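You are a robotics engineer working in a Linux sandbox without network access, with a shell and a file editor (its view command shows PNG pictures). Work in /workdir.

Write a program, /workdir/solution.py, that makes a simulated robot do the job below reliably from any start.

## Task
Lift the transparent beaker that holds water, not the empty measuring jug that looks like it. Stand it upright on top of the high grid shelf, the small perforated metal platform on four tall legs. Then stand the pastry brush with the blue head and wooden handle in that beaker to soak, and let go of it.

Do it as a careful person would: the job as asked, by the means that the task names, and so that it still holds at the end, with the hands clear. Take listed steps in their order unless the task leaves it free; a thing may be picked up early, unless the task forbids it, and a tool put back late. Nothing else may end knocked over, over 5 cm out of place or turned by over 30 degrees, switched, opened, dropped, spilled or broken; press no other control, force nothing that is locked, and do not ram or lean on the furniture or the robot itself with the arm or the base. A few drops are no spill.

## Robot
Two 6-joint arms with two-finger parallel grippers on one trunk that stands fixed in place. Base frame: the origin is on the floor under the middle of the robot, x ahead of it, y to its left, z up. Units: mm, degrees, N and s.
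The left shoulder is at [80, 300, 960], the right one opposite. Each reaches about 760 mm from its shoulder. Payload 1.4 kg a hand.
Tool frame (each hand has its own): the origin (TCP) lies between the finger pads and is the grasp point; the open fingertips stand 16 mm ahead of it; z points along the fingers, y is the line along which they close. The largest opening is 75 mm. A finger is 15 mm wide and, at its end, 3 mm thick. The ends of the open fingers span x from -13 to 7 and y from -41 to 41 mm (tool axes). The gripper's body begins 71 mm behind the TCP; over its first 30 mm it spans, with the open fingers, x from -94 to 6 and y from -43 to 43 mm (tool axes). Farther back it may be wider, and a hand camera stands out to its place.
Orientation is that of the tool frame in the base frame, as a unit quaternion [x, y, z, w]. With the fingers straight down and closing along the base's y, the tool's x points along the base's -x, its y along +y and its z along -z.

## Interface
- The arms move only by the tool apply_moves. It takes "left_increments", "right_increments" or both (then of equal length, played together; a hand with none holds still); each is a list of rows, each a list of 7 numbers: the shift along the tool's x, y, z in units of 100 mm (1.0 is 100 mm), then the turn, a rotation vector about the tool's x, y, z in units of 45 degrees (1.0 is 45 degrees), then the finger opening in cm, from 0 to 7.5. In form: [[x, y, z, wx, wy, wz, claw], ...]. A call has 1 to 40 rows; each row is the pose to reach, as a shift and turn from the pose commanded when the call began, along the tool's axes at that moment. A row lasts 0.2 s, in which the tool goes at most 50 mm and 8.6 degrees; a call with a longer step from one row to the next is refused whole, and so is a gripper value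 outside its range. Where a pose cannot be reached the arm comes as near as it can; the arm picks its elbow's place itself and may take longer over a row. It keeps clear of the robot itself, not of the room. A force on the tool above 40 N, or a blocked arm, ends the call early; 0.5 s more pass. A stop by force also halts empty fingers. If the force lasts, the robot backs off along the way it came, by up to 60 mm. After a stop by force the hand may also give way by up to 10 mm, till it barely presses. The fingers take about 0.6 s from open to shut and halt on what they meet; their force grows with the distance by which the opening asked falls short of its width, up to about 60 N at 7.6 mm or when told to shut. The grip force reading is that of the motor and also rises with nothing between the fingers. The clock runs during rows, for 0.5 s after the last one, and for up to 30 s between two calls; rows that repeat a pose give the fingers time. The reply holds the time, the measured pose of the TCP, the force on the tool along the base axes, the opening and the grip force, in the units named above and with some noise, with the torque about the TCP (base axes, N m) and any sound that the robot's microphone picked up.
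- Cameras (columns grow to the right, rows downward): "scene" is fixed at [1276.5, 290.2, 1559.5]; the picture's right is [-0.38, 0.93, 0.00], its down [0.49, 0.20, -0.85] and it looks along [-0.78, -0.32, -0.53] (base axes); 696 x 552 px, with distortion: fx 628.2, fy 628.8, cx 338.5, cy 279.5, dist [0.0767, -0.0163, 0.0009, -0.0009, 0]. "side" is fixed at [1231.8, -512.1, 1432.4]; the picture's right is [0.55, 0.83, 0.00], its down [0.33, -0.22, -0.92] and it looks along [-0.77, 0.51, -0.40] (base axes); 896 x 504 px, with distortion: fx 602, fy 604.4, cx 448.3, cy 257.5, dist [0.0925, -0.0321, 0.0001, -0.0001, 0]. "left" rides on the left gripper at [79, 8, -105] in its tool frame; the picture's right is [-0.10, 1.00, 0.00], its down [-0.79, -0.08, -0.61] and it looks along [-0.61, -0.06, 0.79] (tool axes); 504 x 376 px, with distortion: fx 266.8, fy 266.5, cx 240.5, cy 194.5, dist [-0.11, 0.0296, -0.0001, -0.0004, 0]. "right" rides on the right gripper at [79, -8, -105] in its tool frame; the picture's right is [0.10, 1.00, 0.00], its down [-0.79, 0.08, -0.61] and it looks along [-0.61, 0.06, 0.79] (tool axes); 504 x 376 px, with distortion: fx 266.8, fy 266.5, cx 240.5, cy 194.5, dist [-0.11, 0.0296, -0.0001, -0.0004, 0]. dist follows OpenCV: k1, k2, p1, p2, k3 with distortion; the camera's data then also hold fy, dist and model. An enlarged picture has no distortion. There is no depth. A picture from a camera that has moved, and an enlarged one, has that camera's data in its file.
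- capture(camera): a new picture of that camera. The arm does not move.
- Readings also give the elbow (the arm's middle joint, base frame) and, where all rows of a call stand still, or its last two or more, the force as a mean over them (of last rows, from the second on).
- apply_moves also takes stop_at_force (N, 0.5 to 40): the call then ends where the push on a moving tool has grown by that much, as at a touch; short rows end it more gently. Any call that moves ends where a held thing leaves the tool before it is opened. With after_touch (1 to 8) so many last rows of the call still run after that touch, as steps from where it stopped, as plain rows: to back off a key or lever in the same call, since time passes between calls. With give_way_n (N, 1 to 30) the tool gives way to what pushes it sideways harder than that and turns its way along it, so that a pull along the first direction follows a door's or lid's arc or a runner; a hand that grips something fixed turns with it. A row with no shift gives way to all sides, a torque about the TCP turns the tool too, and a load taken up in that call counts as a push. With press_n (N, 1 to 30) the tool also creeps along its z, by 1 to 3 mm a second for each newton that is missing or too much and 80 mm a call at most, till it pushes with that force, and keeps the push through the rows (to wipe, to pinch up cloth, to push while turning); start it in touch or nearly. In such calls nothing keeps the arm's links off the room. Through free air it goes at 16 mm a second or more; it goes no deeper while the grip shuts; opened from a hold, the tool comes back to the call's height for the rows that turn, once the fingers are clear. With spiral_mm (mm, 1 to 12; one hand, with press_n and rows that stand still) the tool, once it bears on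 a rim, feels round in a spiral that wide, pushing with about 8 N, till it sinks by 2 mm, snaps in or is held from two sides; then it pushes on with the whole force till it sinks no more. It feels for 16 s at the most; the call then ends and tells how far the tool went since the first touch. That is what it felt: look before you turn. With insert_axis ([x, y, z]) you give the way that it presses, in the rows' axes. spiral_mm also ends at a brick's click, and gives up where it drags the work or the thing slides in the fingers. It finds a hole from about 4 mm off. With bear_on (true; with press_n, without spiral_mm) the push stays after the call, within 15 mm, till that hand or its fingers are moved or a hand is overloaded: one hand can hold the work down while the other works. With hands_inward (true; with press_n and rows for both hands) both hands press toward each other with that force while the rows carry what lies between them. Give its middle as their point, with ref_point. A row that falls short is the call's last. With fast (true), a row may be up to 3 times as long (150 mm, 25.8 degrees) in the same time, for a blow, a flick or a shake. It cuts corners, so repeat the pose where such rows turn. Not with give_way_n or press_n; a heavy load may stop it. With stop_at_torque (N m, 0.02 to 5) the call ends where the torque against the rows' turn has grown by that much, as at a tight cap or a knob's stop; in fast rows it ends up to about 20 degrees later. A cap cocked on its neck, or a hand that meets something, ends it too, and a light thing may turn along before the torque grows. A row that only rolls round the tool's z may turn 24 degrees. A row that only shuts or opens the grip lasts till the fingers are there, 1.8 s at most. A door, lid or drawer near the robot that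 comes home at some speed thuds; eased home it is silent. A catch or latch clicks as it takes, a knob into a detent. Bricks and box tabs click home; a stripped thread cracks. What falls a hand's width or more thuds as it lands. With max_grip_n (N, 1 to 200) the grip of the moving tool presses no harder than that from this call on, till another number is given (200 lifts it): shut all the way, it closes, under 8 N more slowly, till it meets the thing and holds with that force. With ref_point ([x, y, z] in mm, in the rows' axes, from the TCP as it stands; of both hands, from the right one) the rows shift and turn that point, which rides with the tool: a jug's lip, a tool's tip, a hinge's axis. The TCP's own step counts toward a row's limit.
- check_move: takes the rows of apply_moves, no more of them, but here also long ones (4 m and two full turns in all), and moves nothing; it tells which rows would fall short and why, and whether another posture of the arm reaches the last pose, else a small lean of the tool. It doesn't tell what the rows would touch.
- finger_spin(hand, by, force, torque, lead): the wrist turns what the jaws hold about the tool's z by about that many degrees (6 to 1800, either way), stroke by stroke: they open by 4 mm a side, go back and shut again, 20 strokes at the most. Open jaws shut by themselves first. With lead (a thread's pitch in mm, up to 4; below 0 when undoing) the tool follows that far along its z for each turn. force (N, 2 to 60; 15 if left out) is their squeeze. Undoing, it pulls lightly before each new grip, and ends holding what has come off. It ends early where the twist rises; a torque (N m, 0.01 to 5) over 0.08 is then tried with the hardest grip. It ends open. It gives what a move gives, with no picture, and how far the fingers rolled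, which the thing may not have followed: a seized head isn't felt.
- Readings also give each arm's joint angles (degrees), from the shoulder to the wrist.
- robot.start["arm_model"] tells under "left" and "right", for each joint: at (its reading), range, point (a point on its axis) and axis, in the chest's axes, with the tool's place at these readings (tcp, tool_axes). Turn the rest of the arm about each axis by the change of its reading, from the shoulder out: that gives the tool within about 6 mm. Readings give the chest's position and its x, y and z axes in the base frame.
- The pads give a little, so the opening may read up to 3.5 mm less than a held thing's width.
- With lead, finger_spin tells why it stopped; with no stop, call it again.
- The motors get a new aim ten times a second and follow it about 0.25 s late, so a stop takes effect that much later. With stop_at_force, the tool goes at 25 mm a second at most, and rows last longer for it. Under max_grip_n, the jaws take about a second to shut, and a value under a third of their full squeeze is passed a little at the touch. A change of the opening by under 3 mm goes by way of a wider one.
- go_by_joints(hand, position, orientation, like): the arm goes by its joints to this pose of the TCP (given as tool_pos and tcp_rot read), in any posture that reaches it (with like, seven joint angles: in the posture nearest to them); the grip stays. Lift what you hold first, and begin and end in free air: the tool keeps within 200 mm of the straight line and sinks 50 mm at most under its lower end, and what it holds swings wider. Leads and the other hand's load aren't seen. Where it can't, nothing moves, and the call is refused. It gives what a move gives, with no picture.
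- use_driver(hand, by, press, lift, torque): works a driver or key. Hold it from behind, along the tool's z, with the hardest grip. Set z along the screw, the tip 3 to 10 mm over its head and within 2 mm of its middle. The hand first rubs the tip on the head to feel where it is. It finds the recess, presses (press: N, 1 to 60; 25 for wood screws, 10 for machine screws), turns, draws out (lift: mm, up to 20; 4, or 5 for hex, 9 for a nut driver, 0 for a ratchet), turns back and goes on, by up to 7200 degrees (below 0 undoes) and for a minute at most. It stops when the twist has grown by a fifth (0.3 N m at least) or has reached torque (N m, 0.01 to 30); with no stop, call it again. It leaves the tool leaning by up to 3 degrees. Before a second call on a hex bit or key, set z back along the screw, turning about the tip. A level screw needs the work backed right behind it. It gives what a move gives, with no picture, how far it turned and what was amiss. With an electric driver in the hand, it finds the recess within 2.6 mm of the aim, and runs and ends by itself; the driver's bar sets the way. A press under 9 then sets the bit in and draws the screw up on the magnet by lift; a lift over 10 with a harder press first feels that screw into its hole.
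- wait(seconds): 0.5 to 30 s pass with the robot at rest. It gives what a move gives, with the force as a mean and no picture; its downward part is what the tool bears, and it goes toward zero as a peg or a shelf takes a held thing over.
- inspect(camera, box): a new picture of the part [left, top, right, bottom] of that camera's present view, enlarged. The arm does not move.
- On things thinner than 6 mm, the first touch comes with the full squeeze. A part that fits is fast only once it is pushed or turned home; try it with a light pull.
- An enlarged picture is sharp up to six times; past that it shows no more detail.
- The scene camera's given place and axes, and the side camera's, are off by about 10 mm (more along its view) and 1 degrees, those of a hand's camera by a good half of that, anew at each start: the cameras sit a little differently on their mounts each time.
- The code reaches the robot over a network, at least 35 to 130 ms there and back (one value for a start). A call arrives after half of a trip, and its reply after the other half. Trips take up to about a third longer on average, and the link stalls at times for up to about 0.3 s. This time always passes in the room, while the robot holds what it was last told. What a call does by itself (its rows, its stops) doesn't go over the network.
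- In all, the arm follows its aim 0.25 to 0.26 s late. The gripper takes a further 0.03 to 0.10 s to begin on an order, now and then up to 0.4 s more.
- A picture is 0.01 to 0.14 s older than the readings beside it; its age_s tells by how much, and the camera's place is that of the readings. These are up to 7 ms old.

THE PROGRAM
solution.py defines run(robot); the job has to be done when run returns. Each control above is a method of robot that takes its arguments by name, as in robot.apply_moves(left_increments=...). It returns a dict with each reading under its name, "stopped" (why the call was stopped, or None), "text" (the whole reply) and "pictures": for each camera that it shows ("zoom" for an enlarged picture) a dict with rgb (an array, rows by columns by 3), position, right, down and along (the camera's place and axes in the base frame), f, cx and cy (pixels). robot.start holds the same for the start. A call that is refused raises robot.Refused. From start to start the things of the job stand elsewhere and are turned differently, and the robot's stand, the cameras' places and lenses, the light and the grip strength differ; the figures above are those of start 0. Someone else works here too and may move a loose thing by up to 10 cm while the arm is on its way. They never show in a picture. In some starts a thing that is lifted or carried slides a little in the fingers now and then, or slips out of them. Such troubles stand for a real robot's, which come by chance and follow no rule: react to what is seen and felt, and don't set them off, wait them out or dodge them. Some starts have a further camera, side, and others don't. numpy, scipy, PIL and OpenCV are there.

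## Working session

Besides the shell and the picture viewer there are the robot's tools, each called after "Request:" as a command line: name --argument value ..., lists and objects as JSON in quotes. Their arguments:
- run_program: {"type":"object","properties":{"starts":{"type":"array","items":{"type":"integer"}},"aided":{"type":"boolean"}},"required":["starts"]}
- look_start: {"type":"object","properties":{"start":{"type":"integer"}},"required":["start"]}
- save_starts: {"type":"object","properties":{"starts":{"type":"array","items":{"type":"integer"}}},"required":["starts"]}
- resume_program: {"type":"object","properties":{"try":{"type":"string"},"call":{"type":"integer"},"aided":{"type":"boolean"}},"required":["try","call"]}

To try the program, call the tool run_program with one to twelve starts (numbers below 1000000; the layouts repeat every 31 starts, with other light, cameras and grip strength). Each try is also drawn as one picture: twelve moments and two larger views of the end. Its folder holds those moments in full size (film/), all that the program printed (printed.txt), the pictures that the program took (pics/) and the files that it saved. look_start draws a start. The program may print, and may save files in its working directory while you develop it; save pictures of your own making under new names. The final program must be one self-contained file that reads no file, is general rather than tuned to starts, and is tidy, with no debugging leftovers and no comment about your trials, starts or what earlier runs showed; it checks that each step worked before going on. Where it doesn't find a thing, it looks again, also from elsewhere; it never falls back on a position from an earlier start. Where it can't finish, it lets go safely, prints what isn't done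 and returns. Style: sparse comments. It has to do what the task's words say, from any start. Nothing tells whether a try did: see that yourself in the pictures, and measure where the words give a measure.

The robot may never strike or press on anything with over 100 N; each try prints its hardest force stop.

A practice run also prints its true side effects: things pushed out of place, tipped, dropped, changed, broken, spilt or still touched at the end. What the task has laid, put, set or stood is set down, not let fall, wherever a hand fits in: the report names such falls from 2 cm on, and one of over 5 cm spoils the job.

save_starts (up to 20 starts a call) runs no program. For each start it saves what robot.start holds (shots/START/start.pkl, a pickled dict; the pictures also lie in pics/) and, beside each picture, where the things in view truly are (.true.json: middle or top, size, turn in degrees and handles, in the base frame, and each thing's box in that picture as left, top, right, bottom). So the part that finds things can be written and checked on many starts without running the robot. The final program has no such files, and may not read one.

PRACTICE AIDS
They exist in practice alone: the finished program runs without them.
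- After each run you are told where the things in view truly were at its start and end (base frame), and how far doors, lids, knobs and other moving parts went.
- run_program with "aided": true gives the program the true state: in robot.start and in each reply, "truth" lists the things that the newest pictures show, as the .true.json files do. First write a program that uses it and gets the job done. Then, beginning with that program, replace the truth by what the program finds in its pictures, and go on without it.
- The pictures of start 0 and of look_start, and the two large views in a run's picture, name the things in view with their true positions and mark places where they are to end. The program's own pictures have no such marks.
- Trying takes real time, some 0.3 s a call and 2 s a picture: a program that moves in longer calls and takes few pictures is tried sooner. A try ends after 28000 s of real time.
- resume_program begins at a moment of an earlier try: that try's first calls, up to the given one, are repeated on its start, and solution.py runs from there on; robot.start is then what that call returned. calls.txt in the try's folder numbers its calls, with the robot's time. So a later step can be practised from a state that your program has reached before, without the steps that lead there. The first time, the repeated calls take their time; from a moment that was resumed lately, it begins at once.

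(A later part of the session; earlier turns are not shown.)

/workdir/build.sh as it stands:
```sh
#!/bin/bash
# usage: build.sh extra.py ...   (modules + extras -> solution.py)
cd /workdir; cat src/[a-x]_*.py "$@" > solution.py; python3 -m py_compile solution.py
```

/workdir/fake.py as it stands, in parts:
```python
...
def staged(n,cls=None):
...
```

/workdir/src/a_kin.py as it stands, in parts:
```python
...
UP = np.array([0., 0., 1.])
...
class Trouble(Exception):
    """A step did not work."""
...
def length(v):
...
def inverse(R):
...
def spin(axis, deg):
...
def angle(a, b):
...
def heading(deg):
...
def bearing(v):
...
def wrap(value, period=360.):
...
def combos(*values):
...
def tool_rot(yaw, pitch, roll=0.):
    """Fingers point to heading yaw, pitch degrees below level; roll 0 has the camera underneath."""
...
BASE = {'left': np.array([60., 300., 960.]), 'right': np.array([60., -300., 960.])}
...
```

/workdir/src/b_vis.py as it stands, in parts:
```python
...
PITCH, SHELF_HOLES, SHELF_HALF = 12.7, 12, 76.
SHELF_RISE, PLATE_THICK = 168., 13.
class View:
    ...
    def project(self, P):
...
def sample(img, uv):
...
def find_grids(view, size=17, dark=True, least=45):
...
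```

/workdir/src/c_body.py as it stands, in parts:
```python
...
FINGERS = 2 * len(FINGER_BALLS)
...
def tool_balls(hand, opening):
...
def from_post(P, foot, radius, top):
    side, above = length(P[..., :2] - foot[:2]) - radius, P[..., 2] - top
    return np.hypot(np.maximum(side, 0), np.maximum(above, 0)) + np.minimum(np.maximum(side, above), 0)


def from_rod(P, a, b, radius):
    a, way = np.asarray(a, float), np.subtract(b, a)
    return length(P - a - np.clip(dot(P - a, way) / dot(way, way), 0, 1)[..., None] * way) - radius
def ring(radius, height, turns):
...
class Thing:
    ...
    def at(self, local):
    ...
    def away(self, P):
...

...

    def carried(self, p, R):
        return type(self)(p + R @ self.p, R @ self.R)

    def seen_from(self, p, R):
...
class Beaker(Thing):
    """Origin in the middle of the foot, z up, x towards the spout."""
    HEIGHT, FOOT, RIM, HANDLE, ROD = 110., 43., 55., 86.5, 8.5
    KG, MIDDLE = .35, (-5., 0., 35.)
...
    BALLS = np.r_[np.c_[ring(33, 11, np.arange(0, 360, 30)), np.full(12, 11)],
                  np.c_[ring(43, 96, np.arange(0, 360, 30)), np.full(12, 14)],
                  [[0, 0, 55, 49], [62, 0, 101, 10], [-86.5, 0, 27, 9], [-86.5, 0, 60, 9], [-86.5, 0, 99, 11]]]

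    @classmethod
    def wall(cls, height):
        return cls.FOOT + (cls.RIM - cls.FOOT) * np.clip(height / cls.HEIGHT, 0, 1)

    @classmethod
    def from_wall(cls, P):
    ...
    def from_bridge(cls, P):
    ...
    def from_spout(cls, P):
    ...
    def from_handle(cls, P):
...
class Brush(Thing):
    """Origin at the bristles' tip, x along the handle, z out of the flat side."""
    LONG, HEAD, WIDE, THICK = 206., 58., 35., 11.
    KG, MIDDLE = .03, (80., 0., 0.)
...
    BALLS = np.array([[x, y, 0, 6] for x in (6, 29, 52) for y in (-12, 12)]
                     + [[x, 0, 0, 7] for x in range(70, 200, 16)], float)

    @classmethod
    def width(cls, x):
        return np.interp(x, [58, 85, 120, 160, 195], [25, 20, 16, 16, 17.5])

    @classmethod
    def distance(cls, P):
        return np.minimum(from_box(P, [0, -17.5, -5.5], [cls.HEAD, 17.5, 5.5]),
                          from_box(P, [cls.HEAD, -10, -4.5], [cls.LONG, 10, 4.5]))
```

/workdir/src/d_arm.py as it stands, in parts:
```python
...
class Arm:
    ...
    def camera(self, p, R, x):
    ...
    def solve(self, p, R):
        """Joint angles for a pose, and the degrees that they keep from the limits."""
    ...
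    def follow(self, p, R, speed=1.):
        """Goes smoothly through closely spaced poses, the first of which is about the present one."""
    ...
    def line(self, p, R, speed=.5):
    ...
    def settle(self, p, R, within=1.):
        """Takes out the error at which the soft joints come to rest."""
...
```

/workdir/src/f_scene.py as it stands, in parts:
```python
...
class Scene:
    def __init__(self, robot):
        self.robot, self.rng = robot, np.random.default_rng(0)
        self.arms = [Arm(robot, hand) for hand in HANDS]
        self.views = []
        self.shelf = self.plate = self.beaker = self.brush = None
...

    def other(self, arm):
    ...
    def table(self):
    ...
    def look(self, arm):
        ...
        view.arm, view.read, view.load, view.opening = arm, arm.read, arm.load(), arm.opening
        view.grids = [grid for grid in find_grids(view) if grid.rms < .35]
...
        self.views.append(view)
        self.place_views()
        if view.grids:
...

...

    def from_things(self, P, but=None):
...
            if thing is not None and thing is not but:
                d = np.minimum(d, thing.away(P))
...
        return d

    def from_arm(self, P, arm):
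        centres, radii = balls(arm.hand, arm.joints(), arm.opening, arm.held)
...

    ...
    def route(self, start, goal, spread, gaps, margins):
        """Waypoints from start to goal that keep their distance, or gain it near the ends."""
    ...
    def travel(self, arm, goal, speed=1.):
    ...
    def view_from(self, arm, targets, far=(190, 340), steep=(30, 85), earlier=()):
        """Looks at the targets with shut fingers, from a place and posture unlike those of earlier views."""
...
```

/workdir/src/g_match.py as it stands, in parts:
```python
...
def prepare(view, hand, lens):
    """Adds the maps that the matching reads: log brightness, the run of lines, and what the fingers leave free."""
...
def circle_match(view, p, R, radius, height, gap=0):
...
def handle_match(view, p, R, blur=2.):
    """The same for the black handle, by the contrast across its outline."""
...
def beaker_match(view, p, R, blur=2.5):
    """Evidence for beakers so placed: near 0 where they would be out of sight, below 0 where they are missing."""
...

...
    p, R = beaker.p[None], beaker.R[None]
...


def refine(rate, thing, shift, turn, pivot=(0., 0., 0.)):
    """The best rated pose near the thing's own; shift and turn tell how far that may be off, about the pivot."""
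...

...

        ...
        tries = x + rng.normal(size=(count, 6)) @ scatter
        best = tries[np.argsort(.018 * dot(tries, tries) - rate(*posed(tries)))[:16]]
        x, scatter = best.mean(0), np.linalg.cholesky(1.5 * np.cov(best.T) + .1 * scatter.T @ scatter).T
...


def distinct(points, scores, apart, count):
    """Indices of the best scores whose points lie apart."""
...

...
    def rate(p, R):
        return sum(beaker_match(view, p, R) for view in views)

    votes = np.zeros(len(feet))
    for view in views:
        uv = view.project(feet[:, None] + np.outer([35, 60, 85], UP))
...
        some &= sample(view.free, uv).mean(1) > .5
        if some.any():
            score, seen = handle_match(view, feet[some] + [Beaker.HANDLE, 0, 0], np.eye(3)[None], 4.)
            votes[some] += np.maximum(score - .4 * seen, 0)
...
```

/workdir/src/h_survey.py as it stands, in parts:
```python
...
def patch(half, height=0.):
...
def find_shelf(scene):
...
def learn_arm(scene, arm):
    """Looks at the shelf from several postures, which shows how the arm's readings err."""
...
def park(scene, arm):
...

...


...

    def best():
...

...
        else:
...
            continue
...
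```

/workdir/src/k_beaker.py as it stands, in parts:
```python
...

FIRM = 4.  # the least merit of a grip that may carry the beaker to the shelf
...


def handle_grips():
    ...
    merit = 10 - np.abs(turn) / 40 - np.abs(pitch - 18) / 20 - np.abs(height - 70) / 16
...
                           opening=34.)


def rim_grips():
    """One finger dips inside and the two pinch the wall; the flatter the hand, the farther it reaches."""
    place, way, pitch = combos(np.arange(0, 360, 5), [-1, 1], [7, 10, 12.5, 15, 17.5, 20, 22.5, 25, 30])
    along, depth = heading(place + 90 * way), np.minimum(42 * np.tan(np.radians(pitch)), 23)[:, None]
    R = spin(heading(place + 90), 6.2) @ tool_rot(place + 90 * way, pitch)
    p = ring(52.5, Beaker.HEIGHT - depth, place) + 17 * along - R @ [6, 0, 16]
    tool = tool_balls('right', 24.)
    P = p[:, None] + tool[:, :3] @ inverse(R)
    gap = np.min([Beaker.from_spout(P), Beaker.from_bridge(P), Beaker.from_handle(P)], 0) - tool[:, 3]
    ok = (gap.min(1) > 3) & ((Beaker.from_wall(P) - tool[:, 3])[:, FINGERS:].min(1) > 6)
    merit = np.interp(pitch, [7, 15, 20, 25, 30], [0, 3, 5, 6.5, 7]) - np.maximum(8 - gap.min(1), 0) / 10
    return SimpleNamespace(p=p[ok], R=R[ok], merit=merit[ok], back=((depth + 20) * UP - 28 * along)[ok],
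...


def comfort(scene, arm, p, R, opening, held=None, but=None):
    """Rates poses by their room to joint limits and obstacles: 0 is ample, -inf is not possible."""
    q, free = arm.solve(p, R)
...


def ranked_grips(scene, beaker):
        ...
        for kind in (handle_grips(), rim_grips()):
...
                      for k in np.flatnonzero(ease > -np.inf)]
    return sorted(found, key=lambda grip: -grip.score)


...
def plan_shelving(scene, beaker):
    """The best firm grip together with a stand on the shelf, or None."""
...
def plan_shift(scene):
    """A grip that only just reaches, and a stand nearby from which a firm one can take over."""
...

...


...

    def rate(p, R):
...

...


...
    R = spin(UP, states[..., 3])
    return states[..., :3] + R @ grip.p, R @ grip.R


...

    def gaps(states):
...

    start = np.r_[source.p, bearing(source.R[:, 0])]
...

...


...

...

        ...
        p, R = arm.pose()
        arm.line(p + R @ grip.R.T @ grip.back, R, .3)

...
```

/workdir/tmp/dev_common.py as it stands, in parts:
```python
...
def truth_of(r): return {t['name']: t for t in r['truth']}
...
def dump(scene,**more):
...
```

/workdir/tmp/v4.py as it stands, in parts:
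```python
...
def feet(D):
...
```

View /workdir/tmp/m.png

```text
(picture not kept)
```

```bash
cd /workdir && python - <<'EOF'
s=open('src/g_match.py').read()
a=s.index('def water_match'); b=s.index('def refine(')
s=s[:a]+'''def shows_water(views, beaker):
    """Whether a level line stands out in the lower part of the beaker."""
    p, R = beaker.p[None], beaker.R[None]
    score, seen = np.transpose([sum(circle_match(view, p, R, Beaker.wall(z) - 2, z)[:, 0] for view in views)
                                for z in range(10, 68, 2)])
    score = score / (seen + .2)
    return (score[3:-3] - (score[:-6] + score[6:]) / 2).max() > .08


'''+s[b:]
s=s.replace("np.argsort(.012 * dot","np.argsort(.018 * dot")
a=s.index('def search_beakers(')
s=s[:a]+'''def search_beaker(views, feet):
    """The likeliest beaker whose handle stands over one of these points."""
    def rate(p, R):
        return sum(beaker_match(view, p, R) for view in views)

    votes = np.zeros(len(feet))
    for view in views:
        uv = view.project(feet[:, None] + np.outer([35, 60, 85], UP))
        some = sample(view.bright, uv).max(1) < np.percentile(view.bright[view.free > 0], 55)
        some &= sample(view.free, uv).mean(1) > .5
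        if some.any():
            score, seen = handle_match(view, feet[some] + [Beaker.HANDLE, 0, 0], np.eye(3)[None], 4.)
            votes[some] += np.maximum(score - .4 * seen, 0)
    R = np.tile(spin(UP, np.arange(0, 360, 3)), (10, 1, 1))
    p = np.repeat(feet[distinct(feet, votes, 12, 10)], 120, 0) + Beaker.HANDLE * R[..., 0]
    found = [refine(rate, Beaker(p[k], R[k]), [3, 3, 1], [0, 0, 3]) for k in distinct(p, rate(p, R), 12, 3)]
    return max(found, key=lambda beaker: beaker.rated(rate))
'''
open('src/g_match.py','w').write(s)

s=open('src/c_body.py').read()
s=s.replace('''    def carried(self, p, R):''','''    def rated(self, rate):
        return rate(self.p[None], self.R[None])[0]

    def carried(self, p, R):''')
s=s.replace('''    KG, MIDDLE = .35, (-5., 0., 35.)
''','''    KG, MIDDLE = .35, (-5., 0., 35.)
    MARKS = np.r_[ring(60, 110, np.arange(0, 360, 60)), [[0, 0, 0], [-90, 0, 20], [-90, 0, 110]]]
''')
s=s.replace('''    KG, MIDDLE = .03, (80., 0., 0.)
''','''    KG, MIDDLE = .03, (80., 0., 0.)
    MARKS = np.array([[0, -20, 0], [0, 20, 0], [58, -20, 0], [58, 20, 0], [110, 0, 0], [160, 0, 0], [210, 0, 0]], float)
''')
s=s.replace("return np.hypot(np.maximum(side, 0), np.maximum(above, 0)) + np.minimum(np.maximum(side, above), 0)\n\n\n\n","return np.hypot(np.maximum(side, 0), np.maximum(above, 0)) + np.minimum(np.maximum(side, above), 0)\n\n\n")
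open('src/c_body.py','w').write(s)

s=open('src/f_scene.py').read()
s=s.replace("""        view.grids = [grid for grid in find_grids(view) if grid.rms < .35]
""","""        view.grids = [grid for grid in find_grids(view) if grid.rms < .35]
        prepare(view, arm.hand, arm.lens)
""")
s=s.replace("        self.unseen = PLATE_THICK + Beaker.HEIGHT  # how tall the things are whose places aren't known\n","")
a=s.index('    def from_things'); b=s.index('    def from_arm')
s=s[:a]+'''    def from_things(self, P, but=None):
        """Distance to the beaker and the brush, or to where they might be while their places aren't known."""
        d, held = np.full(P.shape[:-1], np.inf), [type(arm.held) for arm in self.arms]
        for thing, kind, tall in ((self.beaker, Beaker, Beaker.HEIGHT + PLATE_THICK), (self.brush, Brush, Brush.THICK)):
            if thing is not None and thing is not but:
                d = np.minimum(d, thing.away(P))
            elif thing is None and kind not in held and self.shelf is not None:
                d = np.minimum(d, P[..., 2] - self.table() - tall)
                if kind is Beaker and self.been_high:
                    d = np.minimum(d, from_post(P, self.shelf.p, 110, self.shelf.p[2] + Beaker.HEIGHT))
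        return d

'''+s[b:]
s=s.replace("""        self.shelf = self.plate = self.beaker = self.brush = None
""","""        self.shelf = self.plate = self.beaker = self.brush = None
        self.been_high = False  # whether the beaker may have got onto the shelf
""")
open('src/f_scene.py','w').write(s)

s=open('src/h_survey.py').read()
s+='''

def ground(scene, step, shelf=False):
    """Points of the table and the plate, and of the shelf if asked, that lie about within reach."""
    x, y, z = combos(np.arange(420, 930, step), np.arange(-600, 600, step), [0, PLATE_THICK])
    points = np.c_[x, y, z + scene.table()]
    x, y = combos(*[np.arange(-150, 151, step)] * 2)
    return np.r_[points, scene.shelf.p + np.c_[x, y, 0 * x]] if shelf else points


def find(scene, search, match, near, views=(), guess=None, steep=(20, 75), proof=None):
    """Looks around, first near the given point, until a thing has been seen well from two sides."""
    x, y = combos([580, 740], np.arange(-320, 321, 160))
    spots = np.c_[np.r_[near[0], x], np.r_[near[1], y], np.full(len(x) + 1, scene.table() + 40)]
    spots, views, aimed = list(spots[np.argsort(length(spots - spots[0]))]) * 2, list(views), []

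    def best():
        thing = search(views)
        return thing, [thing.rated(lambda p, R: match(view, p, R)) for view in views]

    if guess is None and views:
        guess, ratings = best()
        guess = guess if max(ratings) > .5 else None
    for turn in range(20):
        arms = scene.arms[::-1] if turn % 2 == 0 else scene.arms
        if guess is None:
            spot = spots.pop(0)
            targets, far = patch(100) + spot, (260, 400)
        else:
            targets, far = guess.at(guess.MARKS), (190, 350)
        view = scene.view_from(arms[0], targets, far, steep, aimed) or scene.view_from(arms[1], targets, far, steep, aimed)
        if view is None:
            guess = None
            continue
        views, aimed = views[-4:] + [view], aimed + [view] if guess is not None else []
        guess, ratings = best()
        if ratings[-1] < .3 or len(aimed) > 4:
            views, aimed = [view], []
            guess, ratings = best()
        good = [rating for view, rating in zip(views, ratings) if view in aimed and rating > .5]
        if len(good) >= 2 and ratings[-1] > .5 and sum(good) > 1.7 and (proof is None or proof(aimed, guess)):
            return guess
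        if max(ratings) < .5:
            guess = None
    return None
'''
open('src/h_survey.py','w').write(s)

s=open('src/k_beaker.py').read()
s=s.replace("""    return SimpleNamespace(p=p[ok], R=R[ok], merit=merit[ok], back=(12 * UP - 65 * heading(turn))[ok], opening=34.)""",
"""    return SimpleNamespace(p=p[ok], R=R[ok], merit=merit[ok], back=(12 * UP - 65 * heading(turn))[ok], ready=R[ok],
                           opening=34.)""")
s=s.replace("""    p = ring(52.5, Beaker.HEIGHT - depth, place) + 15 * along""","""    p = ring(52.5, Beaker.HEIGHT - depth, place) + 17 * along""")
s=s.replace("""    return SimpleNamespace(p=p[ok], R=R[ok], merit=merit[ok], back=((depth + 20) * UP - 28 * along)[ok], opening=24.)""",
"""    return SimpleNamespace(p=p[ok], R=R[ok], merit=merit[ok], back=((depth + 20) * UP - 28 * along)[ok],
                           ready=tool_rot(place + 90 * way, pitch / 3)[ok], opening=24.)""")
s=s.replace("""            p, R = beaker.at(kind.p), beaker.R @ kind.R
            ease = np.min([comfort(scene, arm, p + share * kind.back @ beaker.R.T, R, kind.opening, but=scene.beaker)
                           for share in (0, 1)], 0)
            found += [SimpleNamespace(arm=arm, p=kind.p[k], R=kind.R[k], back=kind.back[k], opening=kind.opening,
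                                      merit=kind.merit[k], score=kind.merit[k] + ease[k])
""","""            ease = np.min([comfort(scene, arm, beaker.at(p), beaker.R @ R, kind.opening, but=scene.beaker)
                           for p, R in ((kind.p, kind.R), (kind.p + kind.back, kind.ready))], 0)
            found += [SimpleNamespace(arm=arm, p=kind.p[k], R=kind.R[k], back=kind.back[k], ready=kind.ready[k],
                                      opening=kind.opening, merit=kind.merit[k], score=kind.merit[k] + ease[k])
""")
a=s.index('def carry(')
s=s[:a]+'''def find_beaker(scene, near, views=(), guess=None):
    scene.beaker, feet = None, ground(scene, 3, shelf=scene.been_high)
    scene.beaker = find(scene, lambda views: search_beaker(views, feet), beaker_match, near, views, guess,
                        proof=shows_water)
    if scene.beaker is None:
        raise Trouble('the beaker of water was not found')


def sight_beaker(scene, arm, beaker, shift, turn, pivot=(0., 0., 0.)):
    """The beaker as the hand's own camera sees it, if it is about where it should be."""
    view = scene.look(arm)

    def rate(p, R):
        return beaker_match(view, p, R, 1.5)

    beaker = refine(rate, beaker, shift, turn, pivot)
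    handle, in_sight = handle_match(view, beaker.p[None], beaker.R[None])[:, 0]
    scene.note('sight', view, beaker, rate, handle, in_sight)
    if beaker.rated(rate) < .22 or handle < .55 * in_sight - .1:
        raise Trouble('the beaker is not where it should be')
    return beaker


def hand_poses(grip, states):
    """Where the hand is for upright beakers given as x, y, z and turn."""
    R = spin(UP, states[..., 3])
    return states[..., :3] + R @ grip.p, R @ grip.R


def beaker_way(scene, grip, stand, lift):
    """From where the beaker stands: up, across to that height above the new stand, and down."""
    arm, source = grip.arm, scene.beaker
    held = source.seen_from(source.at(grip.p), source.R @ grip.R)

    def gaps(states):
        q, free = arm.solve(*hand_poses(grip, states))
        return np.minimum(scene.gaps(arm, q, 10., held, source).min(-1), np.where(free < -.5, -999, 20 + 6 * free))

    start = np.r_[source.p, bearing(source.R[:, 0])]
    end = np.r_[stand.p, start[3] + wrap(bearing(stand.R[:, 0]) - start[3])]
    raised = start + np.r_[min(lift, 30) * (UP + .3 * heading(bearing(BASE[arm.hand] - source.p))), 0]
    way = scene.route(raised, end + [0, 0, lift, 0], np.array([70., 70, 70, 25]), gaps,
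                      (40, 25, 12) if lift > 20 else (10,))
    if way is None:
        raise Trouble('no free way for the beaker')
    return np.r_[[start], way, [end]]


def check_hold(scene, grip, first_opening):
    arm = grip.arm
    if arm.opening < min(.55 * first_opening, first_opening - 1.5):
        raise Trouble('the beaker slides in the fingers')
    seen = sight_beaker(scene, arm, arm.held.carried(*arm.pose()), [4, 4, 6], [3, 3, 3], grip.p)
    slid = ((arm.pose()[0] - seen.p) @ seen.R - grip.p)[2]
    if grip.merit >= FIRM and (slid > 9 or angle(seen.R[:, 2], UP) > 11):
        raise Trouble('the beaker hangs badly in the fingers')


def set_down(scene, grip, state):
    """Lowers the beaker till its stand bears it, and lets go."""
    arm, (p, R) = grip.arm, hand_poses(grip, state)
    arm.line(p, R, .15)
    arm.held, arm.trim = None, np.zeros(6)
    scene.beaker = Beaker(state[:3], spin(UP, state[3]))
    arm.line(p - 4 * UP, R, .05)
    arm.line(arm.pose()[0] * UP + p * [1, 1, 0], R, .1)
    scene.note('borne')
    arm.grip(grip.opening)


def carry(scene, grip, way):
    """Takes the gripped beaker along the way, or back to its start if that goes wrong."""
    arm, first_opening, passed = grip.arm, grip.arm.opening, 1
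    try:
        for a, b in zip(way[:-2], way[1:-1]):
            scene.been_high |= b[2] > scene.shelf.p[2]
            arm.follow(*hand_poses(grip, np.linspace(a, b, 40)), .2 if passed == 1 else .5)
            if passed == 1:
                arm.settle(*hand_poses(grip, b), 4.)
                scene.note('raised')
                check_hold(scene, grip, first_opening)
            passed += 1
        arm.settle(*hand_poses(grip, way[-2]), 3.)
        scene.note('hover')
        if arm.opening < EMPTY:
            raise Trouble('the beaker left the fingers')
    except Trouble:
        if arm.opening >= EMPTY:
            for state in way[1:passed][::-1]:
                arm.line(*hand_poses(grip, state), .3)
            set_down(scene, grip, way[0])
        raise
    set_down(scene, grip, way[-1])


def move_beaker(scene, grip, stand, lift):
    arm = grip.arm

    def pose(share=0.):
        return scene.beaker.at(grip.p + share * grip.back), scene.beaker.R @ (grip.ready if share == 1 else grip.R)

    park(scene, scene.other(arm))
    arm.grip(grip.opening)
    scene.travel(arm, arm.solve(*pose(1))[0])
    arm.settle(*pose(1), 2.)
    scene.beaker = sight_beaker(scene, arm, scene.beaker, [3, 3, 3], [0, 0, 1.5])
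    back = scene.beaker.R @ grip.R @ grip.R.T @ grip.back @ pose()[1]
    try:
        arm.line(*pose(.1), .3)
        arm.settle(*pose())
        scene.beaker = sight_beaker(scene, arm, scene.beaker, [3, 3, 3], [0, 0, 1.5])
        arm.settle(*pose())
        way = beaker_way(scene, grip, stand, lift)
        arm.grip(0.)
        scene.note('shut')
        if not EMPTY < arm.opening < grip.opening - 9:
            raise Trouble('the fingers did not get the beaker')
        arm.held, scene.beaker = scene.beaker.seen_from(*pose()), None
        carry(scene, grip, way)
    finally:
        arm.held = None
        arm.grip(grip.opening)
        p, R = arm.pose()
        arm.line(p + R @ back, R, .3)


def shelve_beaker(scene):
    near, views, guess = np.array([700., 0.]), scene.views, None
    for _ in range(9):
        find_beaker(scene, near, views, guess)
        off = np.abs((scene.beaker.p - scene.shelf.p) @ scene.shelf.R)
        scene.note('found')
        if off[2] < 10 and off[:2].max() < SHELF_HALF - Beaker.FOOT - 3:
            return
        plan = plan_shelving(scene, scene.beaker)
        lift = 40 if plan else 12
        plan = plan or plan_shift(scene)
        if plan is None:
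            raise Trouble('the beaker is out of reach')
        near, views = scene.beaker.p, ()
        scene.note('plan', *plan)
        try:
            move_beaker(scene, *plan, lift)
        except Trouble as trouble:
            print(trouble)
        guess = scene.beaker
    raise Trouble('the beaker could not be put on the shelf')
'''
s=s.replace("    back = scene.beaker.R @ grip.R @ grip.R.T @ grip.back @ pose()[1]\n","")
s=s.replace("arm.line(p + R @ back, R, .3)","arm.line(p + R @ grip.R.T @ grip.back, R, .3)")
s=s.replace("FIRM = 4.  # the least merit of a grip that may carry the beaker to the shelf\n","FIRM = 4.  # the least merit of a grip that may carry the beaker to the shelf\nEMPTY = 1.2  # fingers that shut below this hold nothing\n")
open('src/k_beaker.py','w').write(s)
EOF
cat > tmp/test_cup.py <<'EOF'
def note(sc,tag,*a):
    if tag=='plan':
        grip,stand=a; print('plan',grip.arm.hand,grip.opening,grip.p,'pitch',round(np.degrees(np.arcsin(-grip.R[2,2]))),round(grip.merit,1),round(grip.score,1),stand.p,round(bearing(stand.R[:,0]))); return
    if tag=='sight':
        v,b,rate,h,s=a; v.tag='sight'; v.T=dict(sc.T); old=sc.beaker or v.arm.held.carried(*v.arm.pose()); print('    sight ev %.2f handle %.2f/%.2f'%(b.rated(rate),h,s),'moved',b.p-old.p,'tilt %.0f'%angle(b.R[:,2],UP)); return
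    for cam in ('scene','side'):
        if cam in sc.robot.start['pictures']: sc.T.update(truth_of(sc.robot.capture(camera=cam)))
    b=sc.T['transparent beaker']; print('   ',tag,*[b[k] for k in ('yaw','tilt')],sc.T.get('beaker',{}).get('top'),end=' ')
    if tag=='found': print('seen',sc.beaker.at([0,0,4])-sc.off,round(bearing(sc.beaker.R[:,0])),'views',len(sc.views),end='')
    for arm in sc.arms:
        if arm.held: print('thinks',arm.held.carried(*arm.pose()).at([0,0,4])-sc.off,end='')
        if arm.claw==0 and arm.opening>1: print(' open',arm.opening,end='')
    print(flush=True)
Scene.note=note
def run(robot):
    sc=Scene(robot); sc.T=T=truth_of(robot.start)
    find_shelf(sc)
    for arm in sc.arms[::-1]:
        learn_arm(sc,arm); park(sc,arm)
    sc.off=sc.shelf.p-T['high grid shelf']['top']; print('off',sc.off,len(sc.views))
    try: shelve_beaker(sc)
    finally: dump(sc,T=T,off=sc.off)
EOF
./build.sh tmp/dev_common.py tmp/test_cup.py && python -c "import solution" 
cat > tmp/pl1.py <<'EOF'
import sys; sys.path.insert(0,'.')
from fake import *
import fake
Scene.note=lambda *a:None
fake.sight_beaker=lambda sc,arm,b,*a:b
Scene.look=lambda s,arm:SimpleNamespace(p=arm.camera(*arm.pose(),arm.errors)[0],read=arm.read,arm=arm)
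for n in map(int,sys.argv[1:]) if sys.argv[1:] else range(31):
    sc=staged(n); sc.brush=None
    def views():
        b,sc.beaker=sc.beaker,None; own=[]
        for arm in sc.arms[::-1]:
            v=sc.view_from(arm,b.at(b.MARKS),(190,350),(20,75),own)
            if v: own.append(v); print('view %s %.0f/%.0f'%(arm.hand[0],length(v.p-b.at([0,0,70])),90-angle(v.p-b.at([0,0,70]),UP)),end=' ')
            else: print('NOVIEW',arm.hand,end=' ')
        sc.beaker=b
    for k in range(3):
        t=time.time(); views(); plan=plan_shelving(sc,sc.beaker); lift=40 if plan else 12; plan=plan or plan_shift(sc)
        if not plan: print(n,'NONE'); break
        grip,stand=plan; arm=grip.arm; q=arm.solve(sc.beaker.at(grip.p),sc.beaker.R@grip.R)[0]
        print(n,'shelf' if lift==40 else 'SHIFT',arm.hand,grip.opening,'pitch',round(np.degrees(np.arcsin(-grip.R[2,2]))),round(grip.merit,1),round(grip.score,1),'q3',round(q[2]),end=' ')
        try:
            g=arm.grip; arm.grip=lambda o,g=g:g(o or 6.); move_beaker(sc,grip,stand,lift); arm.grip=g
            if lift==40: views()
            print('ok %.1f'%(time.time()-t))
        except Trouble as e: print('!!',e); break
        if lift==40: break
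EOF
python tmp/pl1.py
```

```text
view r 326/25 NOVIEW left 0 shelf right 34.0 pitch 25 9.6 9.6 q3 49 view r 236/24 view l 342/28 ok 1.1
view r 258/32 view l 317/25 1 shelf right 24.0 pitch 30 7.0 7.0 q3 41 view r 185/36 view l 326/27 ok 1.7
view r 350/34 view l 332/24 2 SHIFT right 24.0 pitch 10 0.7 0.2 q3 31 ok 0.6
view r 264/26 view l 324/24 2 shelf right 24.0 pitch 25 6.5 6.5 q3 47 view r 212/23 view l 340/28 ok 1.4
view r 308/24 view l 247/24 3 shelf left 34.0 pitch 20 8.5 8.2 q3 41 view r 228/30 view l 308/28 ok 1.4
view r 311/25 view l 327/28 4 shelf right 34.0 pitch 25 9.6 9.6 q3 52 view r 218/29 view l 322/30 ok 1.6
view r 269/28 view l 303/34 5 shelf right 34.0 pitch 20 8.4 7.4 q3 86 view r 237/26 view l 337/35 ok 1.4
view r 307/36 view l 342/31 6 shelf right 34.0 pitch 25 8.7 8.7 q3 38 view r 270/23 view l 371/23 ok 2.1
view r 272/46 view l 340/24 7 shelf left 34.0 pitch 25 9.6 9.6 q3 84 view r 223/28 view l 261/37 ok 1.3
view r 256/44 view l 325/28 8 shelf right 24.0 pitch 25 6.4 5.7 q3 29 view r 192/27 view l 333/29 ok 1.0
view r 290/42 view l 318/22 9 SHIFT left 24.0 pitch 20 5.0 4.2 q3 28 ok 1.4
view r 253/39 view l 223/34 9 shelf right 24.0 pitch 30 7.0 7.0 q3 40 view r 195/44 view l 244/26 ok 2.6
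view r 275/27 view l 307/35 10 shelf right 34.0 pitch 25 9.6 9.6 q3 62 view r 235/24 view l 314/25 ok 2.0
view r 272/27 view l 294/36 11 shelf right 34.0 pitch 25 9.5 9.5 q3 46 view r 263/22 view l 286/26 ok 1.9
view r 281/42 view l 316/26 12 shelf right 34.0 pitch 25 9.6 9.6 q3 57 view r 211/25 view l 310/23 ok 1.4
view r 327/23 view l 291/25 13 shelf right 34.0 pitch 25 9.6 9.6 q3 73 view r 210/24 view l 292/28 ok 1.5
view r 287/42 view l 356/28 14 shelf right 34.0 pitch 25 9.6 9.6 q3 66 view r 222/28 view l 344/24 ok 1.5
view r 332/33 view l 310/24 15 shelf right 34.0 pitch 25 9.3 9.3 q3 48 view r 240/22 view l 314/24 ok 1.6
view r 268/27 view l 325/33 16 shelf right 24.0 pitch 30 6.8 5.8 q3 47 view r 208/34 view l 316/31 ok 2.2
view r 328/24 view l 259/24 17 shelf right 34.0 pitch 25 9.6 9.6 q3 73 view r 213/25 view l 289/29 ok 1.7
view r 302/35 view l 322/34 18 NONE
view r 274/27 view l 331/23 19 shelf right 34.0 pitch 25 9.6 9.6 q3 88 view r 219/28 view l 311/24 ok 1.7
view r 234/52 view l 334/30 20 shelf right 24.0 pitch 30 7.0 7.0 q3 44 view r 214/32 view l 280/24 ok 2.0
view r 242/30 view l 279/21 21 shelf right 24.0 pitch 25 6.5 5.6 q3 39 view r 254/30 view l 291/23 ok 1.6
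view r 305/38 view l 315/27 22 shelf right 34.0 pitch 25 9.6 9.6 q3 52 view r 250/28 view l 317/25 ok 1.8
view r 283/41 view l 361/30 23 shelf right 24.0 pitch 22 5.8 4.9 q3 28 view r 179/31 view l 349/27 ok 1.6
view r 284/43 view l 323/27 24 shelf right 34.0 pitch 25 9.6 9.6 q3 69 view r 212/38 view l 239/29 ok 2.1
view r 262/49 view l 311/30 25 shelf right 24.0 pitch 30 7.0 7.0 q3 37 view r 198/36 view l 303/31 ok 2.2
view r 257/48 view l 344/29 26 shelf right 24.0 pitch 25 6.5 6.4 q3 36 view r 182/40 view l 313/30 ok 1.9
view r 267/27 view l 302/35 27 shelf right 34.0 pitch 25 9.1 8.9 q3 85 view r 229/24 view l 298/25 ok 1.4
view r 351/34 view l 362/25 28 shelf right 34.0 pitch 20 9.9 8.4 q3 31 view r 246/32 view l 310/26 ok 1.4
view r 310/24 view l 247/24 29 shelf right 24.0 pitch 30 7.0 7.0 q3 39 view r 251/30 view l 248/31 ok 1.8
view r 274/44 view l 320/31 30 shelf right 24.0 pitch 22 5.8 5.8 q3 37 view r 214/35 view l 310/28 ok 1.6
```

```bash
cd /workdir && python - <<'EOF'
s=open('src/k_beaker.py').read()
a=s.index('def rim_grips'); b=s.index('def comfort')
s=s[:a]+'''def rim_grips():
    """One finger dips inside and the two pinch the wall; a flatter hand and a nearer spot save reach."""
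    place, way, pitch, ahead = combos(np.arange(0, 360, 5), [-1, 1], [7, 10, 12.5, 15, 17.5, 20, 22.5, 25, 30], [17, 11, 5])
    along, depth = heading(place + 90 * way), np.minimum(42 * np.tan(np.radians(pitch)), 23)[:, None]
    R = spin(heading(place + 90), 6.2) @ tool_rot(place + 90 * way, pitch)
    p = ring(55.3 - (42 - ahead[:, None]) ** 2 / 216, Beaker.HEIGHT - depth, place) + ahead[:, None] * along - R @ [6, 0, 16]
    tool = tool_balls('right', 24.)
    P = p[:, None] + tool[:, :3] @ inverse(R)
    gap = np.min([Beaker.from_spout(P), Beaker.from_bridge(P), Beaker.from_handle(P)], 0) - tool[:, 3]
    ok = (gap.min(1) > 3) & ((Beaker.from_wall(P) - tool[:, 3])[:, FINGERS:].min(1) > 6)
    merit = np.interp(pitch, [7, 15, 20, 25, 30], [0, 3.5, 5, 6.5, 7]) - np.maximum(8 - gap.min(1), 0) / 10
    merit = np.where(ahead < 17, np.minimum(merit, FIRM) - (17 - ahead) / 7, merit)
    return SimpleNamespace(p=p[ok], R=R[ok], merit=merit[ok], back=((depth + 20) * UP - 28 * along)[ok],
                           ready=tool_rot(place + 90 * way, pitch / 3)[ok], opening=24.)


'''+s[b:]
open('src/k_beaker.py','w').write(s)
EOF
python tmp/pl1.py 2 9 18 8 23 && ./build.sh tmp/dev_common.py tmp/test_cup.py && python -c "import solution"
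```

```text
view r 350/34 view l 332/24 2 SHIFT right 24.0 pitch 15 1.8 1.1 q3 31 ok 0.8
view r 263/26 view l 324/24 2 shelf right 24.0 pitch 25 6.5 6.5 q3 47 view r 212/23 view l 340/28 ok 1.4
view r 290/42 view l 318/22 9 SHIFT left 24.0 pitch 17 4.2 4.2 q3 37 ok 1.4
view r 253/39 view l 223/34 9 shelf right 24.0 pitch 30 7.0 7.0 q3 40 view r 195/44 view l 244/26 ok 2.2
view r 302/35 view l 322/34 18 SHIFT right 24.0 pitch 12 0.5 -0.9 q3 31 ok 0.9
view r 273/29 view l 330/24 18 shelf right 24.0 pitch 22 5.8 4.9 q3 28 view r 254/25 view l 318/24 ok 0.8
view r 256/44 view l 325/28 8 shelf right 24.0 pitch 25 6.4 5.7 q3 29 view r 192/27 view l 333/29 ok 0.9
view r 283/41 view l 361/30 23 shelf right 24.0 pitch 22 5.8 4.9 q3 28 view r 179/31 view l 349/27 ok 1.3
```

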